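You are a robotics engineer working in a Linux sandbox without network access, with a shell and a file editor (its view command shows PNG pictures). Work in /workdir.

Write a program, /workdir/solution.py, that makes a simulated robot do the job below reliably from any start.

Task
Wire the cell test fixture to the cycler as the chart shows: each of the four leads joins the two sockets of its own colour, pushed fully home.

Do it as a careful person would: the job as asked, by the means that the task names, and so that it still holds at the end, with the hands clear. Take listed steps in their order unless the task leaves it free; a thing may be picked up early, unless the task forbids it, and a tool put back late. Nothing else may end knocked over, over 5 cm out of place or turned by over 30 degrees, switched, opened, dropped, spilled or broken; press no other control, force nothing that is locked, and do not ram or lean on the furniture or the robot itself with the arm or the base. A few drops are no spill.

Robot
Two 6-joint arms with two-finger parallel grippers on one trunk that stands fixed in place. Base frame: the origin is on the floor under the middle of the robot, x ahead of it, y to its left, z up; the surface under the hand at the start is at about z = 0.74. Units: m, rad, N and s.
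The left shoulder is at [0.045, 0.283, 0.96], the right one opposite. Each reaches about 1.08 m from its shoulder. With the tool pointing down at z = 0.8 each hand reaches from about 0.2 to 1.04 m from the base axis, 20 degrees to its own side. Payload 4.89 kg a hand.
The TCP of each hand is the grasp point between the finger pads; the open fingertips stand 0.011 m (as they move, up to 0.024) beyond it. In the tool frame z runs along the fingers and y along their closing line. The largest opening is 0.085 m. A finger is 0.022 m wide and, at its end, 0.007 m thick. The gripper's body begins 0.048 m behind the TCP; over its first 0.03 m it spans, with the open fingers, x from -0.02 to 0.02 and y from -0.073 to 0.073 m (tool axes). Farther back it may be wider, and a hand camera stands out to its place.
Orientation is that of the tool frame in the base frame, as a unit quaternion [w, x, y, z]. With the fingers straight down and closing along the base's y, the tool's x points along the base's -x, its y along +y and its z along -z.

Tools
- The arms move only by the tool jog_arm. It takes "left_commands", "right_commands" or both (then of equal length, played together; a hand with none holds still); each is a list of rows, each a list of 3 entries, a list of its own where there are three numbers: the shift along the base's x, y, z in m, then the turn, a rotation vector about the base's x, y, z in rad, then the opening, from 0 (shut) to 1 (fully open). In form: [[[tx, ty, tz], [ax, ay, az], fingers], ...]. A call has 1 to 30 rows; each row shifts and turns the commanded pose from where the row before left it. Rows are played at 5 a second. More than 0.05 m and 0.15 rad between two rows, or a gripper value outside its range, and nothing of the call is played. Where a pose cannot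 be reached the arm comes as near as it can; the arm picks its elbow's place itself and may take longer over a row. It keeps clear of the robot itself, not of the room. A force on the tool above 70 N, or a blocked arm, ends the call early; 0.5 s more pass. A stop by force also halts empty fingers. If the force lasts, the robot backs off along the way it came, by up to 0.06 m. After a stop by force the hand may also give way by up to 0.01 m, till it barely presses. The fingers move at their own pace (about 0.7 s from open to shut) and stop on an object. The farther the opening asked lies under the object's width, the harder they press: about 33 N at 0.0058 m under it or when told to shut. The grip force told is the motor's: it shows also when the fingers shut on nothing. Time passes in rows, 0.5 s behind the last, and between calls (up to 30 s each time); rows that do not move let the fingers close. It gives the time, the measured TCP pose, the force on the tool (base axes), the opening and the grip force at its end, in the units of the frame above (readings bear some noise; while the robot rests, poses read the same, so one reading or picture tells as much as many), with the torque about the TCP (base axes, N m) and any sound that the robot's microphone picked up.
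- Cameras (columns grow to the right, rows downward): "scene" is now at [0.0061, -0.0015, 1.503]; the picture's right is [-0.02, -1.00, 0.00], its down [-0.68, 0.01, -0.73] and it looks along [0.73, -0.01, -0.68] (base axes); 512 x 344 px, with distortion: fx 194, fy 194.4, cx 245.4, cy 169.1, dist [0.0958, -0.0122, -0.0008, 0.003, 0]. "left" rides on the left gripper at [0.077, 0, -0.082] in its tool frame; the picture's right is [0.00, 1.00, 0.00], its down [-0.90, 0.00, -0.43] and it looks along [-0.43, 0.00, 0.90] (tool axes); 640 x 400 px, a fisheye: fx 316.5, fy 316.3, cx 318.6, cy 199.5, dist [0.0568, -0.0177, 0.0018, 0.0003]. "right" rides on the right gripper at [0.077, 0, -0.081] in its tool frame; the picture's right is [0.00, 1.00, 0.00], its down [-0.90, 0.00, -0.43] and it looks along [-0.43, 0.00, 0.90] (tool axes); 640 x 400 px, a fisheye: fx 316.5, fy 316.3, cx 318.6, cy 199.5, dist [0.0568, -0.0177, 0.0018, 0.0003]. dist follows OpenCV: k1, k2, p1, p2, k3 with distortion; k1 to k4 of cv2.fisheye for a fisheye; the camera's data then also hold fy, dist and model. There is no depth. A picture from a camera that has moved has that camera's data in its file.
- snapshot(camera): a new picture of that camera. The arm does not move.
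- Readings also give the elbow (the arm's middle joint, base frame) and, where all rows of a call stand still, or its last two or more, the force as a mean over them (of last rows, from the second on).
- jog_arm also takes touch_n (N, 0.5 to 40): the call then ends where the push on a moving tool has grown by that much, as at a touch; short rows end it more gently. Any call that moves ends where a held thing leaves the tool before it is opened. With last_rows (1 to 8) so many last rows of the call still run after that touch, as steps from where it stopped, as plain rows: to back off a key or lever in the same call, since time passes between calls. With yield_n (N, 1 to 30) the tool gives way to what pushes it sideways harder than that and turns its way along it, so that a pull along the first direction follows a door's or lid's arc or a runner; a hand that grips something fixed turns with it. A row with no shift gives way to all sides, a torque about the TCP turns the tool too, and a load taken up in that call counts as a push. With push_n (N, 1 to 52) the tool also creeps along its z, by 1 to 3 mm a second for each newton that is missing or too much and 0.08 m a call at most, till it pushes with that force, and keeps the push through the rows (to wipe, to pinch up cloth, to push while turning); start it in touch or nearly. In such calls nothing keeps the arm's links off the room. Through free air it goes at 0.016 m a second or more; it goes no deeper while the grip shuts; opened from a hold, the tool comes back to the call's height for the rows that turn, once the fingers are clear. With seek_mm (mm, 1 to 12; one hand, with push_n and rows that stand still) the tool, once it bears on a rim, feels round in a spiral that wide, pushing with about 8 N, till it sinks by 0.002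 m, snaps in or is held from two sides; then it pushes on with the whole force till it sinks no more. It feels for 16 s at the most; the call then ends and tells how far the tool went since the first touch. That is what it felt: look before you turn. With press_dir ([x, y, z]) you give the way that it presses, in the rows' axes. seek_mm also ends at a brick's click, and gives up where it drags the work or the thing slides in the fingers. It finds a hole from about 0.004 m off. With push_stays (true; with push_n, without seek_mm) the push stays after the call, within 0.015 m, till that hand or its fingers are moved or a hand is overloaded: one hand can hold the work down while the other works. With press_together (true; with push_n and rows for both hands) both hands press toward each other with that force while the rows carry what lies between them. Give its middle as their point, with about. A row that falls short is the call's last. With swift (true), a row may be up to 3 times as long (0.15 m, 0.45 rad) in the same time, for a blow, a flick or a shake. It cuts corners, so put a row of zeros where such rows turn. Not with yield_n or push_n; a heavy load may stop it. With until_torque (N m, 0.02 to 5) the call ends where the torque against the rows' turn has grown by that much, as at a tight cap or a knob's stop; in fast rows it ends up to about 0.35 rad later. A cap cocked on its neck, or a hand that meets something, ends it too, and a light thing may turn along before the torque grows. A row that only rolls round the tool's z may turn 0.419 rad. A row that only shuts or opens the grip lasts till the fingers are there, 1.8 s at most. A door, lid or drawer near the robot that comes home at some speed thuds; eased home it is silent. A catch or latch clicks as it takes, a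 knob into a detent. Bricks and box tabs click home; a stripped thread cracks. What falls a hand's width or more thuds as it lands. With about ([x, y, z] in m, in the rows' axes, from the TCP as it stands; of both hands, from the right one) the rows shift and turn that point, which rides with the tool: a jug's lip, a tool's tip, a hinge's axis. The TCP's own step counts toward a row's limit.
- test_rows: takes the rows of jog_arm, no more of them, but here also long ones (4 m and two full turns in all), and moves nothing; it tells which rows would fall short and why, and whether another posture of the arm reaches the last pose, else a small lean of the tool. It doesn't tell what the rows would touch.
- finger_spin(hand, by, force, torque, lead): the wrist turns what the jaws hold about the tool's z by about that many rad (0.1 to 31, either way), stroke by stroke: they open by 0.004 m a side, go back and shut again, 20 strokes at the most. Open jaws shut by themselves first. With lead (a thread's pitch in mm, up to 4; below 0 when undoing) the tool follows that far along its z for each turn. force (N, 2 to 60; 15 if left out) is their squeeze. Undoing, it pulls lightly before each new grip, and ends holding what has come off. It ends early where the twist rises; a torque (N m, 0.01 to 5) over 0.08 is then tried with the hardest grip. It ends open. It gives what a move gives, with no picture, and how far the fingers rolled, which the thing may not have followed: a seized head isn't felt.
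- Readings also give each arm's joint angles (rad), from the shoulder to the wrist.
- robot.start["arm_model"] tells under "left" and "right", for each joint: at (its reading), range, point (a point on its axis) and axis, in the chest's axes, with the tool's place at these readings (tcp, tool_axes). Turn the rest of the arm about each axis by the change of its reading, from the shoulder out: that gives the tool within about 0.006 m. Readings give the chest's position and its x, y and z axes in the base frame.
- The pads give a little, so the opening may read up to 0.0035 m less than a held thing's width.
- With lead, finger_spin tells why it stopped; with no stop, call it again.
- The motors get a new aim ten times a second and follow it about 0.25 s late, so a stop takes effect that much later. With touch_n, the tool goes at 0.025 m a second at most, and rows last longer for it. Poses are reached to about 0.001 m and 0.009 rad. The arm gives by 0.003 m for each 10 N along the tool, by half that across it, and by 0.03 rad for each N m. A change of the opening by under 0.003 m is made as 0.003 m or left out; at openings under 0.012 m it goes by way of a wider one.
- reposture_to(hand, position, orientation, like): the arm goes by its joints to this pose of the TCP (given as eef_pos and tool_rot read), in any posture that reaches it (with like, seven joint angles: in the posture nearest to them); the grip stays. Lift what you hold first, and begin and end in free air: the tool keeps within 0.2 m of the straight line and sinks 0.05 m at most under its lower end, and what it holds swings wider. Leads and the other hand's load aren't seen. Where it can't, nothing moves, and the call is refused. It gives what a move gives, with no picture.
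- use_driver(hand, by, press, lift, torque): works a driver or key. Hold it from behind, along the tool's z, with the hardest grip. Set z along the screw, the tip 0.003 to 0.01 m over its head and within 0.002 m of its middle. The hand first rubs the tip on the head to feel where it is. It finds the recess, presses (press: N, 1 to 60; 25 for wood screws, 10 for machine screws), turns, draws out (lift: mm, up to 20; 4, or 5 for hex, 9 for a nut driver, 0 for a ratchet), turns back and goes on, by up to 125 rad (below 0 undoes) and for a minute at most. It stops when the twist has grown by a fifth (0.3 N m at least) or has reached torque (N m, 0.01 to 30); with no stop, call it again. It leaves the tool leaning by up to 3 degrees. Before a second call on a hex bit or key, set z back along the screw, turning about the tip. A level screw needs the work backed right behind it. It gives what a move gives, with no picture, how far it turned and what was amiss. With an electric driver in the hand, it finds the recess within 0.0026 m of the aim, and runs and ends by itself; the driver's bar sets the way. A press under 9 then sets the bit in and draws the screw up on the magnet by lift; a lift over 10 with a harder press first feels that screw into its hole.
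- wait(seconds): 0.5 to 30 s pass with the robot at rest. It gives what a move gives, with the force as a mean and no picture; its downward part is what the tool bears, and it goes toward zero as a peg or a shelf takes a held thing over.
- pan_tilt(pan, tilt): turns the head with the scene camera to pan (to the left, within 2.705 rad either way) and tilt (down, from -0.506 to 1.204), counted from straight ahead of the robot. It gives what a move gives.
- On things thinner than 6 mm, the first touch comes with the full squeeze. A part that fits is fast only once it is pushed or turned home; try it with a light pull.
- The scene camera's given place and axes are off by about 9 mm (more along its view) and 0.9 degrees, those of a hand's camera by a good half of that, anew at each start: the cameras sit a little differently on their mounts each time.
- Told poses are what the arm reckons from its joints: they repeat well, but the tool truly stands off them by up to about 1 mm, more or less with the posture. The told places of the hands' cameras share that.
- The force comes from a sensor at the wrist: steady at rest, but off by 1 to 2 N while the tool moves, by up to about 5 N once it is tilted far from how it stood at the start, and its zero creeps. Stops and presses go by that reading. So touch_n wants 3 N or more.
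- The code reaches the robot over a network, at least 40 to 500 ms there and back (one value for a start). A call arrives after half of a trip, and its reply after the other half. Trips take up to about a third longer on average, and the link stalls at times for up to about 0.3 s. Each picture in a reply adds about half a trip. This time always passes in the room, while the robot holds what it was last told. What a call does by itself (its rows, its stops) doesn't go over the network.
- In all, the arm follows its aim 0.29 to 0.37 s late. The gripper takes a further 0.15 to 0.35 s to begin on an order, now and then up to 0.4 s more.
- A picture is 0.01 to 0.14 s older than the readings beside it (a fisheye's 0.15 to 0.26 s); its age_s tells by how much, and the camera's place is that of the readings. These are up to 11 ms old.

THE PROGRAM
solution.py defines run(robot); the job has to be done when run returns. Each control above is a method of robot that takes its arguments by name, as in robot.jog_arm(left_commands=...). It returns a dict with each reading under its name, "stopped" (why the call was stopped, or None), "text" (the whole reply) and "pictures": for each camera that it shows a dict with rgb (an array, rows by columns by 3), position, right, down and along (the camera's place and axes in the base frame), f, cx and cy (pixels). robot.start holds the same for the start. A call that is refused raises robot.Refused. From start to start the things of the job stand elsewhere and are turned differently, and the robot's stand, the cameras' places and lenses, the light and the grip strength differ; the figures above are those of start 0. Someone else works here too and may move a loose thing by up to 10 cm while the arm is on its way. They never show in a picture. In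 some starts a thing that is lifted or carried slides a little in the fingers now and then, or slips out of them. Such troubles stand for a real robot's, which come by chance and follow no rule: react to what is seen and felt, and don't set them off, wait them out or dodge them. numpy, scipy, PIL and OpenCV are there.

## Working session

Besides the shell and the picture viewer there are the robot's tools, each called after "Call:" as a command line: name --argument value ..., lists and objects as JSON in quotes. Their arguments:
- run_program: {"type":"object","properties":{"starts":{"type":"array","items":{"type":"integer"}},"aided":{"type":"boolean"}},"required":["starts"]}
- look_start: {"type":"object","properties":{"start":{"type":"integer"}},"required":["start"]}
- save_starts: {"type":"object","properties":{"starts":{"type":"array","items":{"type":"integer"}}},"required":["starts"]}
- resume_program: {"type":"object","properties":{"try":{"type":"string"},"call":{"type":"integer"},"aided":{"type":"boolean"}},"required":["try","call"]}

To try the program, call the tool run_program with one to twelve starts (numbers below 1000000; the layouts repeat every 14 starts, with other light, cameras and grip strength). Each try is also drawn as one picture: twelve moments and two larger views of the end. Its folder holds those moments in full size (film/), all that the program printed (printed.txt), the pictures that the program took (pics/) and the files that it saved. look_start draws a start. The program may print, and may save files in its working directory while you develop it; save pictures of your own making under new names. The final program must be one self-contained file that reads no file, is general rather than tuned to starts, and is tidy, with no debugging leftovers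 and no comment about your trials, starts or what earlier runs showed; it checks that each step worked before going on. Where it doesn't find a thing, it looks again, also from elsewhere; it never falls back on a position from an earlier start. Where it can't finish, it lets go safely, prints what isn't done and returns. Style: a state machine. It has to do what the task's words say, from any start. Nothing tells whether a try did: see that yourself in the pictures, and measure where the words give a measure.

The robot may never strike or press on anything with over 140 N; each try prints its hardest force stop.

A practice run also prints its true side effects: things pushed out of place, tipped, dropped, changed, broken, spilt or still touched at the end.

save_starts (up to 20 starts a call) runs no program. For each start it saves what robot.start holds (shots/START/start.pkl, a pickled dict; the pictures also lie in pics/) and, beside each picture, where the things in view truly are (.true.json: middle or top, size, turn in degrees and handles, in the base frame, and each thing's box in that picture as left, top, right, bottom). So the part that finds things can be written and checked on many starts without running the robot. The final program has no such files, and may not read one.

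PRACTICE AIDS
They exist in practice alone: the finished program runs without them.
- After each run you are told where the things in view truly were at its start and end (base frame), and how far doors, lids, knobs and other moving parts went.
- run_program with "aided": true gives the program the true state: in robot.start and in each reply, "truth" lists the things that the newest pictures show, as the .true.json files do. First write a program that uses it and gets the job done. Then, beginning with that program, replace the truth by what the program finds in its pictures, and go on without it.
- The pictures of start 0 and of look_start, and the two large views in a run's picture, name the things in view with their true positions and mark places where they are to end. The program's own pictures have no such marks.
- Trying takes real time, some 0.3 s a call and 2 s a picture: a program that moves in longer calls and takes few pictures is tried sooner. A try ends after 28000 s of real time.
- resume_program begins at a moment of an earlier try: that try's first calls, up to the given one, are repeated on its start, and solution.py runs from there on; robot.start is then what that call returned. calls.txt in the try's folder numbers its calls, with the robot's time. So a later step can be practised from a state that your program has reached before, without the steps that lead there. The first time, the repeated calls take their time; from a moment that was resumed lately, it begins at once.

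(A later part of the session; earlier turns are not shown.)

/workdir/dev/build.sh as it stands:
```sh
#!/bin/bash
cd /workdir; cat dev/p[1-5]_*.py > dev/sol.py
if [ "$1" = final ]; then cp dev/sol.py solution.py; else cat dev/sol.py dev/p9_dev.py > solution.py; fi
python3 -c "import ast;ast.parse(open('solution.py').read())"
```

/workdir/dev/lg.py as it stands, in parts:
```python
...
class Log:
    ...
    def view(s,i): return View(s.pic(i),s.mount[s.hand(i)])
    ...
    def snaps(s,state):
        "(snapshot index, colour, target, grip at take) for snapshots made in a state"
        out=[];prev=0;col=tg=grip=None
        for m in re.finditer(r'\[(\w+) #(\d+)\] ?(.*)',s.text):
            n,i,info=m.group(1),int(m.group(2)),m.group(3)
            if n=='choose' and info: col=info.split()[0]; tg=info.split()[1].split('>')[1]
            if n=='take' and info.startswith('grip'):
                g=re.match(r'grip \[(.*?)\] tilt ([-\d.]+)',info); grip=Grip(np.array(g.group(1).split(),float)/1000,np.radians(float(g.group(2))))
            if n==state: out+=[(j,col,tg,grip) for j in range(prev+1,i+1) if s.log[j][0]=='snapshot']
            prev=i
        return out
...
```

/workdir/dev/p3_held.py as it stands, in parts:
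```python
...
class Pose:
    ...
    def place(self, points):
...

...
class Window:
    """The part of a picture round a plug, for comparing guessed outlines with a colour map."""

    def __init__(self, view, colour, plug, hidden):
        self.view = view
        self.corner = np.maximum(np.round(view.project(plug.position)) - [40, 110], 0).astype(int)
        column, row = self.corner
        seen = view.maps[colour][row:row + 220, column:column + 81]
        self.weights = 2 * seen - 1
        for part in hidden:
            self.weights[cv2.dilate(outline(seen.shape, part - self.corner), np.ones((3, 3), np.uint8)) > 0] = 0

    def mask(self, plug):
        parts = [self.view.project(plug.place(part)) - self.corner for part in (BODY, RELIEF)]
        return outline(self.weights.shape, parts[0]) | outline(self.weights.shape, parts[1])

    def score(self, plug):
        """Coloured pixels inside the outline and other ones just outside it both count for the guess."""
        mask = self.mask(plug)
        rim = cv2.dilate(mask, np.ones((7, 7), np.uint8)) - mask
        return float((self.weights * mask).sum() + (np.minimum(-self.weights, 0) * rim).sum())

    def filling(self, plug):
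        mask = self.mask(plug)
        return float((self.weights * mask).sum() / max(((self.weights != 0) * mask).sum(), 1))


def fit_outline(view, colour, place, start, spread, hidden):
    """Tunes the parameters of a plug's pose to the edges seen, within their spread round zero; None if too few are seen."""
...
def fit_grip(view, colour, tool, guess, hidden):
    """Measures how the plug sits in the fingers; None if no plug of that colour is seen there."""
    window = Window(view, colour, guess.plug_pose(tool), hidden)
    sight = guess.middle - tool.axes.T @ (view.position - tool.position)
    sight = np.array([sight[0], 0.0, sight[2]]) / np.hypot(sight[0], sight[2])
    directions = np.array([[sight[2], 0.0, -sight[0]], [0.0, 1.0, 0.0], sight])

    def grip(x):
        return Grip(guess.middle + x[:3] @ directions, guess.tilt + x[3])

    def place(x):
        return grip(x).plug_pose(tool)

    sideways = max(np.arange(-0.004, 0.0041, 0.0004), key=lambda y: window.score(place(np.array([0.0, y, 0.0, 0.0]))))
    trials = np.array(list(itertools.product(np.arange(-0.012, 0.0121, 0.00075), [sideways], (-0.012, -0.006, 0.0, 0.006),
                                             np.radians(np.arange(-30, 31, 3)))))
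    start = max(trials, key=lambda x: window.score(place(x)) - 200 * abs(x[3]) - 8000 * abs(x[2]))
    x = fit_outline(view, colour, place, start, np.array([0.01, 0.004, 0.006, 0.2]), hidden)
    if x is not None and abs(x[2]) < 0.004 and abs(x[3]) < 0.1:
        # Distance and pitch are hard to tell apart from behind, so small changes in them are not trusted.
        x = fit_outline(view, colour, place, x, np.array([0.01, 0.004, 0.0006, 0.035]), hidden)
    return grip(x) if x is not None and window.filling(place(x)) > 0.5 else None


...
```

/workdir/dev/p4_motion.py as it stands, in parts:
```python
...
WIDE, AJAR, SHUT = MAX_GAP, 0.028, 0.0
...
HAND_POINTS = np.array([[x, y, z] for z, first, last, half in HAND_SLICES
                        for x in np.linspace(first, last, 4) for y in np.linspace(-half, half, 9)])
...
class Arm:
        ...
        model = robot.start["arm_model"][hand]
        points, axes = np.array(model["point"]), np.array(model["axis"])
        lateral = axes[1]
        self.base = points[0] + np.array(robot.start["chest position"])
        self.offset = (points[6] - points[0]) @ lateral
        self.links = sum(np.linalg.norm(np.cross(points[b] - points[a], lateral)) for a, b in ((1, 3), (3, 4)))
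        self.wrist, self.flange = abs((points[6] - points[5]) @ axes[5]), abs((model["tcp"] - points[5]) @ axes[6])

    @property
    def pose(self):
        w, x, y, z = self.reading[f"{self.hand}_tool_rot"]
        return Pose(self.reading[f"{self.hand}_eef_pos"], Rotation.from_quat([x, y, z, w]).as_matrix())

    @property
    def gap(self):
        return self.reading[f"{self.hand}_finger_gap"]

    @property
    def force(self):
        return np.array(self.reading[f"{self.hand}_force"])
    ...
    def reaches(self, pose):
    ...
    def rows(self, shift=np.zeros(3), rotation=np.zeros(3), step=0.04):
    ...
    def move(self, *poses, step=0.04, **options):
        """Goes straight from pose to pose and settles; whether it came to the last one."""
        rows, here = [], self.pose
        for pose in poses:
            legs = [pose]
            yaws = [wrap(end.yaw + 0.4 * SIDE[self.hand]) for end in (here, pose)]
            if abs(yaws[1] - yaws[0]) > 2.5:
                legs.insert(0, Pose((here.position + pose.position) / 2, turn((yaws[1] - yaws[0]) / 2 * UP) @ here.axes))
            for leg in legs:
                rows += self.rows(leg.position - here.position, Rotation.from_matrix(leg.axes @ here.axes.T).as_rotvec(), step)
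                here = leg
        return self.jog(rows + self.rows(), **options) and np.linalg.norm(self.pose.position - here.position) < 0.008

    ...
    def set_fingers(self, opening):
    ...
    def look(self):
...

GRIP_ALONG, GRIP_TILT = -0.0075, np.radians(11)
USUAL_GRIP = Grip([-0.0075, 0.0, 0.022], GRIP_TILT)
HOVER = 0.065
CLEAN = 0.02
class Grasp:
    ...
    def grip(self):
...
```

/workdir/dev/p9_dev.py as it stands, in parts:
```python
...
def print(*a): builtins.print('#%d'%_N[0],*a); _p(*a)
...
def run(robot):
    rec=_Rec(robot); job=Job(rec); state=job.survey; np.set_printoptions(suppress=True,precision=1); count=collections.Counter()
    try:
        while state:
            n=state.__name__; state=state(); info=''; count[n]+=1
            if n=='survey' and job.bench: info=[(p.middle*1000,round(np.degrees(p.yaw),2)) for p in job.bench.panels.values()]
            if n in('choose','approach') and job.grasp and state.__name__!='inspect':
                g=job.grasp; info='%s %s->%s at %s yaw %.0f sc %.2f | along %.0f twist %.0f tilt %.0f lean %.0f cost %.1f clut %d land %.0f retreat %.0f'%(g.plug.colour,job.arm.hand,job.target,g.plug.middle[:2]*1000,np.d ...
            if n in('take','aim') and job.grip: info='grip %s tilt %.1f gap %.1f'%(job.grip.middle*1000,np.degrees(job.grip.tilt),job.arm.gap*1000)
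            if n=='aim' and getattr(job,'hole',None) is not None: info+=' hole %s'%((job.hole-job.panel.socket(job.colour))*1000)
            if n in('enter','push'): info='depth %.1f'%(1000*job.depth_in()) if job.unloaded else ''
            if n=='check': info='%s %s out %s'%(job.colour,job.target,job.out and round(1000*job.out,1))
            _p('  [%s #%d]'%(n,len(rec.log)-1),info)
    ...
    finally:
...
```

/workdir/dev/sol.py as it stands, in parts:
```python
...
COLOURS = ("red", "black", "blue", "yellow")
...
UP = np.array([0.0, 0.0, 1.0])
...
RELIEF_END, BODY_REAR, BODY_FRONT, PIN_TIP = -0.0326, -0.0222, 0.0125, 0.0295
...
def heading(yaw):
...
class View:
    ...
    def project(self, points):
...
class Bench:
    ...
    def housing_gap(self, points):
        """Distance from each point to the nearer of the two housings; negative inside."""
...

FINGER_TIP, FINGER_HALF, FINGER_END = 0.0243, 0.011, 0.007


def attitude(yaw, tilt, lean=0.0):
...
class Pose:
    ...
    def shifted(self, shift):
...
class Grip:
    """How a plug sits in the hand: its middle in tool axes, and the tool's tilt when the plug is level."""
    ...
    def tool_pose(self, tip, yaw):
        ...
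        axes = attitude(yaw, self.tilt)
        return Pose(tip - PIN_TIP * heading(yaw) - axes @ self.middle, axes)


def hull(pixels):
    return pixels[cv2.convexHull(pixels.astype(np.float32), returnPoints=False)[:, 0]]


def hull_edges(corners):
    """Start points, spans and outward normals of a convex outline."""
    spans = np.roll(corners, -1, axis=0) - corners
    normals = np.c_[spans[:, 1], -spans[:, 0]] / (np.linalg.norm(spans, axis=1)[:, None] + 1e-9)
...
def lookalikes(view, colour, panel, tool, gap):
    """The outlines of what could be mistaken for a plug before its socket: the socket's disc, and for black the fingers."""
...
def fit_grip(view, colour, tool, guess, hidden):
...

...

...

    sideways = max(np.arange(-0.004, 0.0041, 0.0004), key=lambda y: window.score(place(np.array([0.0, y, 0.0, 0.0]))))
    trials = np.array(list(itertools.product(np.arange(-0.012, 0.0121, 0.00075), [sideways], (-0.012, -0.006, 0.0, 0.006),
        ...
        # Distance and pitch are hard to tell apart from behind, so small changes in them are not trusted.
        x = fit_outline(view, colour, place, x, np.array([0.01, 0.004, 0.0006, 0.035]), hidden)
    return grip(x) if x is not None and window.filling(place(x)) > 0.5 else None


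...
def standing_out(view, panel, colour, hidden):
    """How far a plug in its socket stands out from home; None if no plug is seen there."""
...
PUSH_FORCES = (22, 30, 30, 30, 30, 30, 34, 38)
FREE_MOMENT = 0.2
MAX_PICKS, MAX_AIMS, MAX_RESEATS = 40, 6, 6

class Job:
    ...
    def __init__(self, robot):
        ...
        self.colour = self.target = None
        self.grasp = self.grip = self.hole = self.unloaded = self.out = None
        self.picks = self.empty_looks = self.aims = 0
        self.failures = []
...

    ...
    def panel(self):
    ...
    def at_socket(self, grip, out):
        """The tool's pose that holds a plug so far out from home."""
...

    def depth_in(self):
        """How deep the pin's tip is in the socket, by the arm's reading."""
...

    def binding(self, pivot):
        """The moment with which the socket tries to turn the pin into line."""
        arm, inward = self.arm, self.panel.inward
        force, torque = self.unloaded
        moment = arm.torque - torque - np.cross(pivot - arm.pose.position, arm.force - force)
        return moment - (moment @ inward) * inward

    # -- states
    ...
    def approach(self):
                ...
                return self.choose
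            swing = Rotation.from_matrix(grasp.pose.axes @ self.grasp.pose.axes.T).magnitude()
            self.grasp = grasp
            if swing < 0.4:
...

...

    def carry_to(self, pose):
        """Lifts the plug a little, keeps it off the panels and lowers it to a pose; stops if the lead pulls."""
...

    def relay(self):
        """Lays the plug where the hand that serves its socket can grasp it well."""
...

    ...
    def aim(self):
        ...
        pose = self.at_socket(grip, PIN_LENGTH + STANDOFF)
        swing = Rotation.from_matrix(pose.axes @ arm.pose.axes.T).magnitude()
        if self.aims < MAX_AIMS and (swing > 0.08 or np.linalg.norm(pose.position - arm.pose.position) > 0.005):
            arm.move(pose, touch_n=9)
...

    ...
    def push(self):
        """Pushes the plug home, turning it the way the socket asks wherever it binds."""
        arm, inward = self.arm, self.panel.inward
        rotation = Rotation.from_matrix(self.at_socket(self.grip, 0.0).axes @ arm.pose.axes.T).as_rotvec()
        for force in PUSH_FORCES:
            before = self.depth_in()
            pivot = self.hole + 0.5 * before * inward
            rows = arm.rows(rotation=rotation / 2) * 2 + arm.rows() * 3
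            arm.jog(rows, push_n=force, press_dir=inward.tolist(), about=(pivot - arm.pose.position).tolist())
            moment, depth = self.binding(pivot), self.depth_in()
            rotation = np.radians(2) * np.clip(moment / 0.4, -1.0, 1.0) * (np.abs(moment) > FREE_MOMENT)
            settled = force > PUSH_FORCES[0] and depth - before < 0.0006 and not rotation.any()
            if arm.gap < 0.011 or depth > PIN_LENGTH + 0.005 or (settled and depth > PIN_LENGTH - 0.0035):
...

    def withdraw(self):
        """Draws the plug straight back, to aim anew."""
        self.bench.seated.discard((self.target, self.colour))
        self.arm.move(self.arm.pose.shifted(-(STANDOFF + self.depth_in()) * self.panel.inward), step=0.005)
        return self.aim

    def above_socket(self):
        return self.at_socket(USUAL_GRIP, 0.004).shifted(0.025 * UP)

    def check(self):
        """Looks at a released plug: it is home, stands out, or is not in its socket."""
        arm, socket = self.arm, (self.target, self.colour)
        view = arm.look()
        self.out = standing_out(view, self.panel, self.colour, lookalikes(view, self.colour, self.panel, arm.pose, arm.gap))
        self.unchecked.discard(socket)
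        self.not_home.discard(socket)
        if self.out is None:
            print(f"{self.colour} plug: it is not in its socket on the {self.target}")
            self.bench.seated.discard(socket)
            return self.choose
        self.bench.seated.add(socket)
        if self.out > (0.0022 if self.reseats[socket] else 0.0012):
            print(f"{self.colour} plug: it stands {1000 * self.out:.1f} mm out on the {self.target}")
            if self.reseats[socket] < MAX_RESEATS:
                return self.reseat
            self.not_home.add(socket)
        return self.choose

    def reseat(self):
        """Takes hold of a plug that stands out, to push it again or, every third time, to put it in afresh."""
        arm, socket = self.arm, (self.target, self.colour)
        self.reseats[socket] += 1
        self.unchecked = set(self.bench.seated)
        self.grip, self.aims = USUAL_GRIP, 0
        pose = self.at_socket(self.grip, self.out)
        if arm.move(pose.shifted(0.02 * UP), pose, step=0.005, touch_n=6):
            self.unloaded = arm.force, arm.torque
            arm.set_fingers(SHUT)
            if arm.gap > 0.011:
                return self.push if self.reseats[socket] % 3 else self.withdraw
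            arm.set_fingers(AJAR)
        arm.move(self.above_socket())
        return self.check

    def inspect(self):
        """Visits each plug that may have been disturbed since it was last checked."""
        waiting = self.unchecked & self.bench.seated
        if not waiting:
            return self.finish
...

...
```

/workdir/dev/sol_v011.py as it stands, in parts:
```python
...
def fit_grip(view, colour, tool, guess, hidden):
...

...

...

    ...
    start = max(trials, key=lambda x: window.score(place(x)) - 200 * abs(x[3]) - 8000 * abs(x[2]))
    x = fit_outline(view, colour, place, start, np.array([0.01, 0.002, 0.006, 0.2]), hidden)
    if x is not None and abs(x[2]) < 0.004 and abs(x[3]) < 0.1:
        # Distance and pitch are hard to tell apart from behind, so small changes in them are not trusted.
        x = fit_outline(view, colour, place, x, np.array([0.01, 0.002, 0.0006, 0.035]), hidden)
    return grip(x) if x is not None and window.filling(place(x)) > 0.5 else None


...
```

View /workdir/view/a.png

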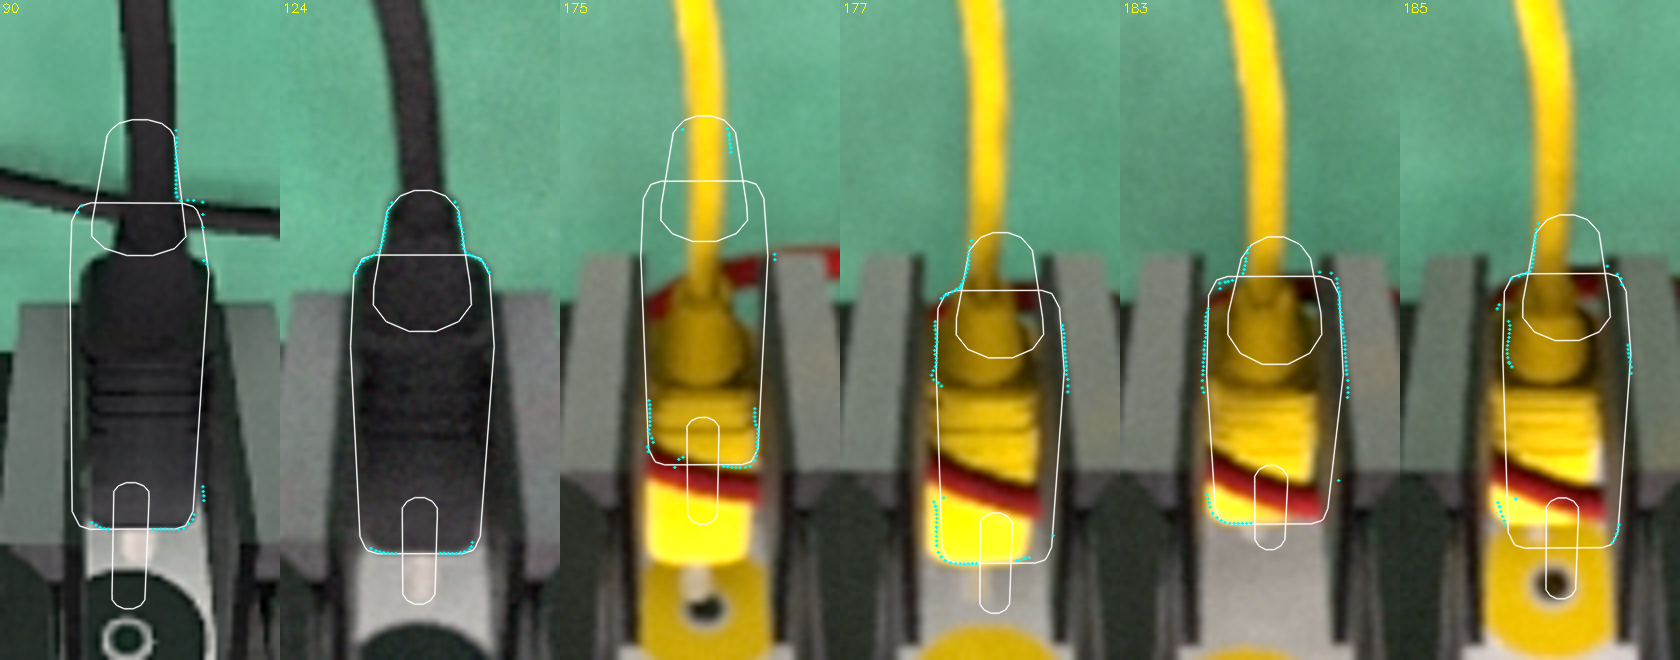

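```bash
cd /workdir; python3 - <<'EOF'
s=open('dev/p3_held.py').read()
old=s[s.index("        self.corner = np.maximum(np.round(view.project(plug.position))"):s.index("        for part in hidden:\n            self.weights")]
new='''        self.corner = np.maximum(np.round(view.project(plug.position)) - [40, 110], 0).astype(int)
        column, row = self.corner
        seen = view.maps[colour][row:row + 220, column:column + 81]
        cord = 2 * int(0.0026 * view.focal[0] / np.linalg.norm(plug.position - view.position)) + 1
        solid = cv2.morphologyEx(seen, cv2.MORPH_OPEN, cv2.getStructuringElement(cv2.MORPH_ELLIPSE, (cord, cord)))
        self.weights = solid + seen - 1
'''
s=s.replace(old,new)
s=s.replace('''"""The part of a picture round a plug, for comparing guessed outlines with a colour map."""''','''"""The part of a picture round a plug, for comparing guessed outlines with a colour map; thin cords do not count."""''')
old=s[s.index("    trials = np.array(list(itertools.product(np.arange(-0.012"):s.index("    x = fit_outline(view, colour, place, start, np.array([0.01, 0.004, 0.006, 0.2])")]
new='''    trials = [np.array([shift, sideways, farther, pitch]) for shift in np.arange(-0.018, 0.0121, 0.00075)
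              for farther in {0.0, -0.006, 0.006, round(-shift, 3), round(shift, 3)} for pitch in np.radians(np.arange(-30, 31, 3))]
    start = max(trials, key=lambda x: window.score(place(x)) - 300 * abs(x[3]) - 12000 * min(abs(x[2]), abs(x[2] + x[0]) + 0.001))
'''
s=s.replace(old,new)
open('dev/p3_held.py','w').write(s)
EOF
dev/build.sh; cd dev; time (for r in 012_start141 012_start144 012_start145 012_start146 011_start0 011_start9; do echo $r; python3 t9.py $r | cut -c1-170; done) > /tmp/t9.txt; cat /tmp/t9.txt;  python3 t9.py 011_start9 90 124 >/dev/null; cp ../view/a.png ../view/b.png; python3 t9.py 012_start146 175 177 183 185 >/dev/null; python3 -c "
import cv2,numpy as np
cv2.imwrite('../view/a.png',np.hstack([cv2.imread('../view/b.png'),cv2.imread('../view/a.png')]))"
```

```text
012_start141
38 red left coarse [ 0.8  0.4 -1.  -3. ] free [ 1.3  0.2 -0.9  0.4] fit-nom [-0.8  0.2 -1.1] pitch -0.0
59 red right coarse [-3.  0.  0.  0.] free [-3.  -0.2  4.2  0.7] fit-nom [ 5.2 -0.2 -0.1] pitch -0.4
81 black right coarse [ 3.  -0.8  0.  -3. ] free [ 2.9 -0.7  0.4 -4.8] fit-nom [-2.  -0.8 -2. ] pitch 1.5
112 black left coarse [ 0.8  0.   0.  -3. ] free [ 0.5  0.1  0.9 -3.7] fit-nom [-0.4  0.1 -0.3] pitch 1.4
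132 blue left coarse [1.5 0.  0.  0. ] free [1.2 0.2 0.5 0.2] fit-nom [-0.8  0.2 -0.9] pitch -0.1
153 blue right coarse [ 0.8  0.   0.  -3. ] free [ 0.8 -0.1  0.7 -4.1] fit-nom [-0.6 -0.2 -0.6] pitch 1.2
198 yellow right coarse [ 0.8 -0.8 -6.   0. ] free [ 1.1 -0.1 -1.8  1.5] fit-nom [-0.8  0.1 -0.8] pitch -0.4
219 yellow left coarse [-0.7  0.  -6.   0. ] free [-0.3  0.1  0.6  0.3] fit-nom [0.2 0.1 0.2] pitch -0.6
012_start144
38 red left coarse [ 0.8  0.4 -1.   0. ] free [0.9 0.4 0.4 0.1] fit-nom [-0.6  0.3 -0.8] pitch -0.1
58 red right coarse [ 0.8  0.  -1.   0. ] free [ 1.  -0.  -0.3 -0.4] fit-nom [-0.7 -0.  -0.8] pitch 0.1
78 black right coarse [ 0.8 -0.4  0.   0. ] free [ 1.  -0.3  0.8 -0.6] fit-nom [-0.6 -0.3 -0.7] pitch -0.0
125 black left coarse [0.  0.4 0.  3. ] free [-0.5  0.1  1.6  3.3] fit-nom [0.5 0.  0.2] pitch -3.0
145 blue left coarse [ 1.5  0.  -2.   0. ] free [ 1.   0.2  0.4 -0.1] fit-nom [-0.6  0.2 -0.8] pitch -0.1
166 blue right coarse [ 0.8  0.  -1.   0. ] free [ 0.3  0.1  0.9 -1.1] fit-nom [-0.2  0.1 -0.2] pitch -0.0
186 yellow right coarse [ 0.8  0.  -6.   0. ] free [ 1.2 -0.5 -1.2 -0.2] fit-nom [-0.9 -0.6 -0.9] pitch 0.4
209 yellow left coarse [ 0.  0. -6.  0.] free [ 0.1 -0.  -0.1 -0.3] fit-nom [-0.1 -0.  -0.1] pitch 0.1
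012_start145
38 red left coarse [ 0.8  0.4 -6.   0. ] free [ 0.8  0.5 -1.1 -0.2] fit-nom [-0.6  0.4 -0.6] pitch 0.8
70 red right coarse [0.  0.4 0.  0. ] free [-0.   0.5  2.5 -0.1] fit-nom [ 0.1  0.5 -0. ] pitch -0.7
72 red right coarse [0.  0.4 0.  0. ] free [-0.1  0.3  1.   1.5] fit-nom [0.1 0.3 0. ] pitch -6.5
77 red right coarse [0.  0.4 0.  0. ] free [0.4 0.3 0.7 2.9] fit-nom [-0.3  0.2 -0.4] pitch -7.3
79 red right coarse [0.  0.4 0.  0. ] free [0.5 0.3 2.  2.1] fit-nom [-0.3  0.2 -0.5] pitch 3.3
100 black right coarse [1.5 0.4 0.  3. ] free [1.2 0.3 1.2 0.4] fit-nom [-0.7  0.3 -1. ] pitch -0.7
120 black left coarse [ 0.8  0.4 -1.   0. ] free [-0.2  0.5 -1.5 -2.2] fit-nom [-0.1  0.4  0.1] pitch 1.8
151 yellow right coarse [ 1.5  0.8 -6.   0. ] free [ 2.2  0.4 -0.  -0. ] fit-nom [-1.5  0.4 -1.7] pitch 0.0
153 yellow right coarse [ 1.5  0.  -6.   0. ] free [ 1.9  0.4 -0.4 -0.3] fit-nom [-1.4  0.4 -1.2] pitch -6.0
177 yellow left coarse [ 0.8  0.8 -6.   0. ] free [ 1.1  0.2 -2.  -0.1] fit-nom [-0.8  0.2 -0.7] pitch 0.7
197 blue left coarse [ 0.8  0.4 -1.   0. ] free [ 0.2  0.5 -0.3 -0.8] fit-nom [-0.2  0.5 -0.2] pitch 0.8
218 blue right coarse [ 0.  0.  0. -3.] free [ 0.1  0.1  1.7 -4.3] fit-nom [-0.1  0.1 -0. ] pitch 0.6
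012_start146
38 red left coarse [ 0.  0. -6.  0.] free [ 0.5 -0.1 -0.9 -2.4] fit-nom [-0.4 -0.1 -0.4] pitch 0.9
71 red right coarse [ 0.8  0.  -1.   0. ] free [ 1.2 -0.1  0.6  0.6] fit-nom [-0.9 -0.1 -0.9] pitch -0.5
90 black right coarse [-0.7  0.   0.   3. ] free [-1.1 -0.2  2.5  1.6] fit-nom [ 0.9 -0.2  0.7] pitch -1.9
113 black left coarse [-0.7  0.   0.   0. ] free [-0.5 -0.2  0.1 -1.2] fit-nom [ 0.3 -0.2  0.4] pitch 0.6
133 blue left coarse [0. 0. 0. 0.] free [0. 0. 0. 0.] fit-nom [0. 0. 0.] pitch 0.1
152 yellow left coarse [ 0.8  0.4 -6.   0. ] free [ 1.  -0.1 -2.  -0.3] fit-nom [-0.8 -0.2 -0.7] pitch 1.0
175 yellow right coarse [-14.2   1.6   0.    0. ] free [-13.8   1.6  -2.8  -0.7] fit-nom [8.7 1.6 9.4] pitch 0.2
177 yellow right coarse [-13.5  -0.8   0.    3. ] free [-12.1  -1.5  -3.    6.5] fit-nom [ 5.5 -1.6 11.1] pitch -4.0
183 yellow right coarse [-5.2  0.   0.  24. ] free [-4.4  0.8 -3.  25.6] fit-nom [0.5 0.8 5.3] pitch -23.1
185 yellow right coarse [-13.5   0.8   0.    0. ] free [-11.1   1.3  -7.7   9. ] fit-nom [-2.   1.3 13.4] pitch 7.3
199 yellow right coarse [-0.7  0.  -6.  -3. ] free [-0.   0.1  1.  -2.5] fit-nom [0.  0.1 0. ] pitch 0.6
220 blue right coarse [1.5 0.  0.  0. ] free [ 1.1 -0.2  1.4 -0.9] fit-nom [-0.7 -0.2 -0.8] pitch -0.1
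011_start0
37 black right coarse [-0.7  0.   0.   0. ] free [-1.2  0.2  0.5  0.1] fit-nom [0.8 0.2 0.8] pitch -0.2 fit-truth [ 1.2  0.5 -0.4] 0
58 black left coarse [0.8 0.  0.  3. ] free [ 0.6 -0.   1.6 -0.1] fit-nom [-0.3 -0.  -0.5] pitch -0.9 fit-truth [-0.7 -0.2 -1.3] 0
77 red left coarse [0.8 0.  0.  0. ] free [0.7 0.1 0.6 0.5] fit-nom [-0.4  0.1 -0.6] pitch -0.5 fit-truth [-1.2 -0.4 -0.9] 0
111 red right coarse [ 0.8  0.4 -1.  -3. ] free [ 1.   0.7 -0.8  0.3] fit-nom [-0.7  0.7 -0.7] pitch 0.4 fit-truth [ 1.9  1.2 -1. ] 0
131 yellow right coarse [-0.7  0.4 -6.   0. ] free [-0.1  0.3 -1.  -0.9] fit-nom [-0.   0.3  0.1] pitch 0.6 fit-truth [ 2.   0.4 -0.4] 1
153 yellow left coarse [ 1.5 -0.8 -6.   0. ] free [ 2.  -0.3 -1.5 -0. ] fit-nom [-1.4 -0.3 -1.6] pitch 0.4 fit-truth [ 0.7 -0.9 -2.3] 0
173 blue left coarse [ 0.8  0.   0.  -3. ] free [ 0.9  0.1 -1.2  0.5] fit-nom [-0.6  0.1 -0.7] pitch 0.4 fit-truth [-0.8  0.  -1.4] 0
194 blue right coarse [ 0.8  0.4 -1.   0. ] free [ 0.6  0.3  0.  -1.2] fit-nom [-0.4  0.3 -0.4] pitch 0.5 fit-truth [ 2.1  0.3 -0.5] 0
011_start9
38 red left coarse [ 0.  0. -6.  3.] free [ 0.5 -0.  -0.2  1.3] fit-nom [-0.3 -0.  -0.4] pitch -0.5 fit-truth [ 0.3  0.  -0.4] 0
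71 red right coarse [-0.7 -0.4 -6.  -3. ] free [-1.1 -0.2  1.1 -0.7] fit-nom [ 0.8 -0.2  0.9] pitch -0.2 fit-truth [1.8 0.1 0.7] 0
90 black right coarse [ 0.  0.  0. -6.] free [-0.6 -0.2  3.5 -5. ] fit-nom [ 0.7 -0.4  0.9] pitch -0.8 fit-truth [ 1.4 -0.8  1. ] 0
124 black left coarse [ 0.  -0.4  0.   3. ] free [-0.  -0.3  2.3  0.2] fit-nom [ 0.2 -0.3 -0. ] pitch -1.4 fit-truth [ 0.4 -0.6 -0.1] 0
143 blue left coarse [ 0.8  0.  -1.   0. ] free [ 0.7  0.1  0.3 -0. ] fit-nom [-0.5  0.1 -0.6] pitch -0.2 fit-truth [ 0.7  0.6 -1.1] 0
164 blue right coarse [-0.7  0.   0.   0. ] free [-1.  -0.2  2.  -0.9] fit-nom [ 0.7 -0.2  0.7] pitch -0.1 fit-truth [ 1.9 -0.1  0.6] 0
185 yellow right coarse [ 0.8 -0.4 -6.   0. ] free [ 1.  -0.5 -1.1 -0.1] fit-nom [-0.7 -0.5 -0.7] pitch 0.6 fit-truth [ 3.  -0.2 -1.3] 0
206 yellow left coarse [ 2.3 -0.8 -6.  -3. ] free [ 2.3 -0.2 -2.4 -0. ] fit-nom [-1.7 -0.2 -1.7] pitch 0.1 fit-truth [ 2.4 -0.4 -2.3] -1
real	0m40.512s
user	0m40.848s
sys	0m0.704s
```

View /workdir/view/a.png

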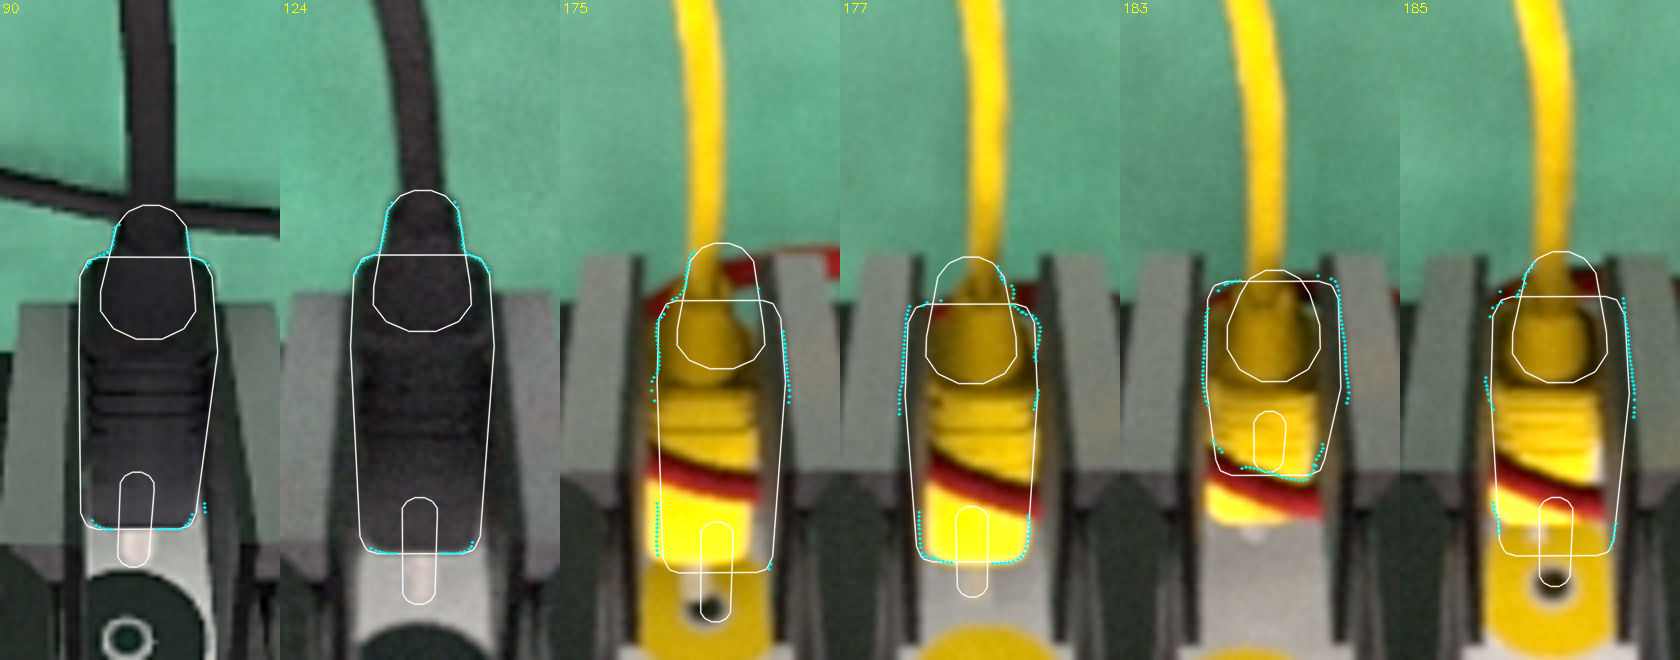

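```bash
cd /workdir; cat > dev/tr.sh <<'EOF'
#!/bin/bash
# tr.sh RUN FROM TO : trace lines between call numbers
f=/workdir/runs/$1/trace.txt; [ -f $f ] || f=/workdir/runs/$1/printed.txt
python3 - $f $2 $3 <<'PY'
import sys,re
a,b=int(sys.argv[2]),int(sys.argv[3]); n=0
for l in open(sys.argv[1]):
    m=re.search(r'#(\d+)',l)
    if m: n=int(m.group(1))
    if a<=n<=b: print(l.rstrip().replace("'press_dir': '', 'about': ''",'').replace(' hand)',')').replace('    #','#')[:165])
PY
EOF
chmod +x dev/tr.sh; dev/tr.sh 012_start141 81 102; echo; dev/tr.sh 012_start141 162 190; echo;  dev/tr.sh 012_start145 120 139
```

```text
  [aim #81] grip [-5.1  0.8 23.1] tilt 9.3 gap 13.3 hole [ 0.  -0.4  0. ]
#82 177s r {'touch_n': 9} [0.8012, -0.1796, 0.8073] [-0.7, -0.5, 0.8] 0.0133
#83 178s r {'touch_n': 9} [0.8012, -0.1799, 0.8084] [-0.7, -0.2, 0.4] 0.0133
#84 180s r {'touch_n': 10} [0.8073, -0.18, 0.8081] [-1.4, -0.4, 0.5] 0.0133 row 8 (right): touch
#85 187s r {'push_n': 12, 'seek_mm': 4, 'press_dir': ''} [0.815, -0.1803, 0.8055] [2.2, 0.6, -0.1] [0.01, -0.13, 0.05] tilt 8.4 0.0127 row 3 (right): it sank and bea
  [enter #85] depth 8.5
#86 188s r {'push_n': 22, } [0.8169, -0.18, 0.8058] [-22.0, -1.5, 6.1] [-0.05, 0.26, -0.04] tilt 7.9 0.0127
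#87 190s r {'push_n': 30, } [0.8198, -0.1797, 0.8062] [-26.4, -2.5, 6.6] [-0.03, 0.37, -0.07] tilt 7.8 0.0127
#88 192s r {'push_n': 30, } [0.821, -0.1795, 0.8063] [-29.5, -3.1, 7.0] [-0.02, 0.45, -0.07] tilt 7.7 0.0133
#89 194s r {'push_n': 30, } [0.8211, -0.1795, 0.8064] [-29.9, -3.2, 7.1] [-0.01, 0.49, -0.09] tilt 7.6 0.0133
  [push #91] depth 20.3
black plug: it stands 4.5 mm out on the right
  [check #92] black right out 4.5
#93 201s r {'touch_n': 6} [0.8156, -0.1783, 0.807] [-0.8, -0.2, 1.2] 0.0279
  [reseat #94]
#95 204s r {'push_n': 22, } [0.8166, -0.1802, 0.8074] [-21.1, -3.9, 6.1] [-0.05, 0.1, -0.11] tilt 10.1 0.0133
#96 206s r {'push_n': 30, } [0.8209, -0.18, 0.8079] [-28.1, -5.0, 7.6] [-0.07, 0.21, -0.14] tilt 9.9 0.0133
#97 208s r {'push_n': 30, } [0.8211, -0.18, 0.8078] [-27.6, -5.2, 7.6] [-0.07, 0.35, -0.14] tilt 9.6 0.0133
  [push #99] depth 21.7
  [check #100] black right out -0.6

  [push #162] depth 21.3
  [check #163] blue right out -0.6
  [choose #166] yellow right->right at [650.4 -35.9] yaw 73 sc 0.85 | along -8 twist 0 tilt 11 lean 8 cost 7.8 clut 1 land 0 retreat 35
  [approach #168] yellow right->right at [649.9 -35.9] yaw 73 sc 0.89 | along -8 twist 0 tilt 11 lean 8 cost 7.8 clut 1 land -40 retreat 35
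#170 388s r {'touch_n': 4} [0.6379, -0.0868, 0.7675] [-1.7, 0.1, 1.2] 0.0279 row 9 (right): touch
#171 391s r {'touch_n': 6} [0.6496, -0.0484, 0.7735] [-0.8, -0.3, 0.4] 0.0279
#173 396s r {'touch_n': 9} [0.6391, -0.0814, 0.7756] [-0.6, -0.5, 0.3] 0.0133
  [take #173] grip [-6.6 -0.6 29.3] tilt 11.0 gap 13.3
#174 404s r {'touch_n': 9} [0.7094, -0.062, 0.7849] [-1.2, -0.1, 0.7] 0.0133
  [relay #174]
#175 406s r {'touch_n': 4} [0.7092, -0.0617, 0.7738] [-1.0, -0.5, 0.9] 0.0133 row 5 (right): touch
  [set_down #176]
  [choose #179] yellow right->right at [701.4 -36.9] yaw 50 sc 0.94 | along -8 twist 0 tilt 11 lean 0 cost 0.0 clut 0 land 0 retreat 35
  [approach #181] yellow right->right at [701.4 -36.4] yaw 48 sc 0.91 | along -8 twist 0 tilt 11 lean 0 cost 3.0 clut 1 land 20 retreat 0
#183 423s r {'touch_n': 4} [0.7069, -0.0296, 0.7653] [-1.6, 0.1, 2.2] 0.0276 row 9 (right): touch
#184 425s r {'touch_n': 6} [0.6937, -0.0451, 0.7701] [-1.0, 0.5, 0.6] 0.0276
  [take #185] grip [-6.8  0.  25.5] tilt 11.0 gap 13.3
#186 433s r {'touch_n': 9} [0.769, -0.0746, 0.835] [-1.5, -0.1, 0.5] 0.0 row 10 (right): the held thing left the tool
yellow plug: the carry ended early
  [carry #186]
  [set_down #187]
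  [choose #190] yellow right->right at [763.9 -73.9] yaw 22 sc 0.92 | along -8 twist 0 tilt 11 lean 0 cost 0.0 clut 0 land 0 retreat 0

  [aim #120] grip [-7.4 -0.1 22.2] tilt 8.9 gap 12.9 hole [-0.   0.2  0.2]
#121 304s l {'touch_n': 9} [0.848, 0.0798, 0.8074] [-1.0, -0.3, -0.9] 0.0129
#122 305s l {'touch_n': 9} [0.8491, 0.0798, 0.8062] [-1.3, -0.3, -0.8] 0.0129
#123 308s l {'touch_n': 10} [0.8609, 0.0803, 0.8077] [-3.7, 0.6, 2.3] 0.0129
  [enter #123] depth 7.0
#124 310s l {'push_n': 22, } [0.8673, 0.0798, 0.8078] [-17.3, 3.7, 3.3] [-0.04, -0.01, 0.1] tilt 8.6 0.0129
#125 312s l {'push_n': 30, } [0.8714, 0.0798, 0.807] [-24.1, 2.6, 4.8] [0.0, 0.19, 0.12] tilt 8.1 0.0132
#126 314s l {'push_n': 30, } [0.8732, 0.08, 0.807] [-27.6, 3.2, 3.7] [-0.07, 0.09, 0.08] tilt 7.9 0.0132
#127 317s l {'push_n': 30, } [0.8736, 0.08, 0.8065] [-30.0, 3.2, 3.6] [-0.03, 0.2, 0.09] tilt 7.7 0.0132
  [push #129] depth 21.8
black plug: it stands 1.9 mm out on the left
  [check #130] black left out 1.9
#131 324s l {'touch_n': 6} [0.8682, 0.0807, 0.8067] [-0.7, 0.2, -0.2] 0.0281
  [reseat #132]
#133 328s l {'push_n': 22, } [0.8688, 0.0795, 0.8083] [-22.2, 1.6, 4.9] [-0.03, 0.25, 0.05] tilt 9.9 0.0132
#134 330s l {'push_n': 30, } [0.8707, 0.0797, 0.8083] [-28.4, 3.0, 5.3] [-0.04, 0.46, 0.11] tilt 9.6 0.0132
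#135 332s l {'push_n': 30, } [0.8714, 0.0798, 0.8081] [-29.6, 3.5, 5.3] [-0.07, 0.46, -0.01] tilt 9.4 0.0132
#136 335s l {'push_n': 30, } [0.8714, 0.0798, 0.8081] [-29.5, 3.4, 5.6] [-0.06, 0.49, -0.01] tilt 9.4 0.0132
  [push #138] depth 22.9
  [check #139] black left out -0.3
```

```bash
cd /workdir; python3 - <<'EOF'
s=open('dev/p3_held.py').read()
s=s.replace("np.arange(-0.004, 0.0041, 0.0004), key","np.arange(-0.0012, 0.0013, 0.0004), key")
s=s.replace("np.array([0.01, 0.004, 0.006, 0.2])","np.array([0.01, 0.002, 0.006, 0.2])").replace("np.array([0.01, 0.004, 0.0006, 0.035])","np.array([0.01, 0.002, 0.0006, 0.035])")
open('dev/p3_held.py','w').write(s)
s=open('dev/p5_job.py').read()
def rep(a,b):
    global s
    assert s.count(a)==1,(s.count(a),a)
    s=s.replace(a,b)
rep('''FREE_MOMENT = 0.2
MAX_PICKS, MAX_AIMS, MAX_RESEATS = 40, 6, 6''','''FREE_FORCE, FREE_MOMENT, ARM_GIVE = 2.5, 0.2, 0.00012
STILL, PROUD = 0.0006, 0.0022
MAX_PICKS, MAX_AIMS, MAX_RESEATS = 40, 6, 10''')
rep('''        self.grasp = self.grip = self.hole = self.unloaded = self.out = None
''','''        self.grasp = self.grip = self.hole = self.unloaded = None
        self.stuck = False
        self.standing = {}
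''')
rep('''        """The moment with which the socket tries to turn the pin into line."""
        arm, inward = self.arm, self.panel.inward
        force, torque = self.unloaded
        moment = arm.torque - torque - np.cross(pivot - arm.pose.position, arm.force - force)
        return moment - (moment @ inward) * inward
''','''        """The side force and the moment with which the socket tries to bring the pin into line."""
        arm, inward = self.arm, self.panel.inward
        force = arm.force - self.unloaded[0]
        moment = arm.torque - self.unloaded[1] - np.cross(pivot - arm.pose.position, force)
        return force - (force @ inward) * inward, moment - (moment @ inward) * inward
''')
rep('''        if self.bench.housing_gap(home.place(HAND_POINTS)).min() < 0.001 or not arm.reaches(home) \\
                or abs(grip.tilt - GRIP_TILT) > np.radians(22) or grip.middle[2] > FINGER_TIP + 0.005:
''','''        if self.bench.housing_gap(home.place(HAND_POINTS)).min() < 0.001 or not arm.reaches(home) or not grip.is_firm():
''')
rep('''        """Pushes the plug home, turning it the way the socket asks wherever it binds."""''','''        """Pushes the plug home, shifting and turning it the way the socket asks wherever it binds."""''')
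rep('''        rotation = Rotation.from_matrix(self.at_socket(self.grip, 0.0).axes @ arm.pose.axes.T).as_rotvec()
''','''        shift, rotation = np.zeros(3), arm.pose.turn_to(self.at_socket(self.grip, 0.0))
''')
rep("rows = arm.rows(rotation=rotation / 2) * 2 + arm.rows() * 3","rows = arm.rows(shift / 2, rotation / 2) * 2 + arm.rows() * 3")
rep('''            moment, depth = self.binding(pivot), self.depth_in()
''','''            (side, moment), depth = self.binding(pivot), self.depth_in()
            shift = ARM_GIVE * np.clip(side, -10.0, 10.0) * (np.abs(side) > FREE_FORCE)
''')
rep("depth - before < 0.0006 and","depth - before < STILL and")
rep('''            swing = Rotation.from_matrix(grasp.pose.axes @ self.grasp.pose.axes.T).magnitude()
''','''            swing = np.linalg.norm(self.grasp.pose.turn_to(grasp.pose))
''')
rep('''        swing = Rotation.from_matrix(pose.axes @ arm.pose.axes.T).magnitude()
''','''        swing = np.linalg.norm(arm.pose.turn_to(pose))
''')
old=s[s.index('    def check(self):'):s.index('    def inspect(self):')]
rep(old,'''    def check(self):
        """Looks at a released plug: it is home once it lies flush and a push from a fresh grip has not moved it."""
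        arm, socket = self.arm, (self.target, self.colour)
        view = arm.look()
        out = standing_out(view, self.panel, self.colour, lookalikes(view, self.colour, self.panel, arm.pose, arm.gap))
        self.unchecked.discard(socket)
        self.not_home.discard(socket)
        if out is None:
            print(f"{self.colour} plug: it is not in its socket on the {self.target}")
            self.forget_seat()
            return self.choose
        self.bench.seated.add(socket)
        moved = abs(out - self.standing.get(socket, np.inf)) > STILL
        self.standing[socket], self.stuck = out, out > PROUD and not moved
        if (moved or out > PROUD) and self.reseats[socket] < MAX_RESEATS:
            return self.reseat
        if out > PROUD:
            self.not_home.add(socket)
        return self.inspect if len(self.bench.seated) == 2 * len(COLOURS) else self.choose

    def reseat(self):
        """Takes a fresh grip on a plug in its socket, to push it again or, if it is stuck, to put it in afresh."""
        arm, socket = self.arm, (self.target, self.colour)
        self.reseats[socket] += 1
        self.grip, self.aims = USUAL_GRIP, 0
        pose = self.at_socket(self.grip, max(self.standing[socket], 0.0))
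        if arm.move(pose.shifted(0.02 * UP), pose, step=0.005, touch_n=6):
            self.unloaded = arm.force, arm.torque
            arm.set_fingers(SHUT)
            if arm.gap > 0.011 and self.stuck:
                print(f"{self.colour} plug: it sticks {1000 * self.standing[socket]:.1f} mm short of home")
                return self.withdraw
            if arm.gap > 0.011:
                return self.push
            arm.set_fingers(AJAR)
        arm.move(self.above_socket())
        return self.check

''')
rep('''        self.bench.seated.discard((self.target, self.colour))
        self.arm.move(''','''        self.forget_seat()
        self.unchecked = set(self.bench.seated)
        self.arm.move(''')
rep('''    def above_socket(self):
        return self.at_socket(USUAL_GRIP, 0.004).shifted(0.025 * UP)

''','')
carry_to=s[s.index('    def carry_to(self, pose):'):s.index('    def relay(self):')]
rep(carry_to,'')
rep('''    def depth_in(self):''','''    def above_socket(self):
        return self.at_socket(USUAL_GRIP, 0.004).shifted(0.025 * UP)

'''+carry_to+'''    def forget_seat(self):
        self.bench.seated.discard((self.target, self.colour))
        self.standing.pop((self.target, self.colour), None)

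    def depth_in(self):''')
open('dev/p5_job.py','w').write(s)

s=open('dev/p3_held.py').read()
rep('''    @property
    def yaw(self):
        return np.arctan2(-self.axes[1, 0], -self.axes[0, 0])
''','''    def turn_to(self, other):
        return Rotation.from_matrix(other.axes @ self.axes.T).as_rotvec()

    @property
    def yaw(self):
        return np.arctan2(-self.axes[1, 0], -self.axes[0, 0])
''')
rep('''        return Pose(tip - PIN_TIP * heading(yaw) - axes @ self.middle, axes)
''','''        return Pose(tip - PIN_TIP * heading(yaw) - axes @ self.middle, axes)

    def is_firm(self):
        """Whether the plug sits well enough in the fingers to be pushed home."""
        along, _, depth = self.middle - USUAL_GRIP.middle
        return abs(along) < 0.008 and -0.007 < depth < 0.0075 and abs(self.tilt - GRIP_TILT) < np.radians(22)


USUAL_GRIP = Grip([GRIP_ALONG, 0.0, 0.022], GRIP_TILT)
''')
rep('''FINGER_TIP, FINGER_HALF, FINGER_END = 0.0243, 0.011, 0.007
''','''FINGER_TIP, FINGER_HALF, FINGER_END = 0.0243, 0.011, 0.007
GRIP_ALONG, GRIP_TILT = -0.0075, np.radians(11)
''')
open('dev/p3_held.py','w').write(s)
s=open('dev/p4_motion.py').read()
rep('''GRIP_ALONG, GRIP_TILT = -0.0075, np.radians(11)
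USUAL_GRIP = Grip([-0.0075, 0.0, 0.022], GRIP_TILT)
''','')
rep("Rotation.from_matrix(leg.axes @ here.axes.T).as_rotvec()","here.turn_to(leg)")
open('dev/p4_motion.py','w').write(s)
s=open('dev/p9_dev.py').read()
rep("job.out and round(1000*job.out,1)","round(1000*job.standing.get((job.target,job.colour),np.nan),1)")
open('dev/p9_dev.py','w').write(s)
EOF
dev/build.sh; cd dev; python3 t12.py 012_start145 | tail -20 | cut -c1-150; python3 -m pyflakes sol.py 2>&1 | head
```

```text
46 red left -1.3 []
88 red right -0.1 []
108 black right -0.7 []
130 black left 1.9 []
139 black left -0.3 []
164 yellow right -0.4 []
185 yellow left -1.0 []
205 blue left -0.6 []
229 blue right 0.2 []
231 blue right 0.5 []
233 blue right 0.1 []
235 blue right -0.1 []
238 blue right None []
python3.13: No module named pyflakes
Traceback (most recent call last):
  File "/workdir/dev/t12.py", line 9, in <module>
    ims.append(zoom(v,(u-35,w-55,u+35,w+55),5,[(hull(v.project(P.place(Q))),(255,255,255)) for Q in(BODY,RELIEF)],label='%d %s'%(i,o and round(o*1000,1))))
               ~~~~^^^^^^^^^^^^^^^^^^^^^^^^^^^^^^^^^^^^^^^^^^^^^^^^^^^^^^^^^^^^^^^^^^^^^^^^^^^^^^^^^^^^^^^^^^^^^^^^^^^^^^^^^^^^^^^^^^^^^^^^^^^^^^^^^^^^^^^
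  File "/workdir/dev/lg.py", line 37, in zoom
    x0,y0,x1,y1=box; im=cv2.resize(np.clip(255*(view.rgb[y0:y1,x0:x1]/255)**gamma,0,255).astype(np.uint8),None,fx=sc,fy=sc,interpolation=cv2.INTER_CUBIC)
                        ~~~~~~~~~~^^^^^^^^^^^^^^^^^^^^^^^^^^^^^^^^^^^^^^^^^^^^^^^^^^^^^^^^^^^^^^^^^^^^^^^^^^^^^^^^^^^^^^^^^^^^^^^^^^^^^^^^^^^^^^^^^^^^^^^
cv2.error: OpenCV(4.12.0) /io/opencv/modules/imgproc/src/resize.cpp:4208: error: (-215:Assertion failed) !ssize.empty() in function 'resize'
```

```bash
cd /workdir; sed -i 's/        return self.inspect if len(self.bench.seated) == 2 \* len(COLOURS) else self.choose/        return self.choose/' dev/p5_job.py
python3 - <<'EOF'
s=open('dev/lg.py').read()
s=s.replace("            if n=='take' and info","            if n=='check': col,tg=info.split()[:2]\n            if n=='take' and info")
open('dev/lg.py','w').write(s)
EOF
dev/build.sh
```

```text
(no output)
```

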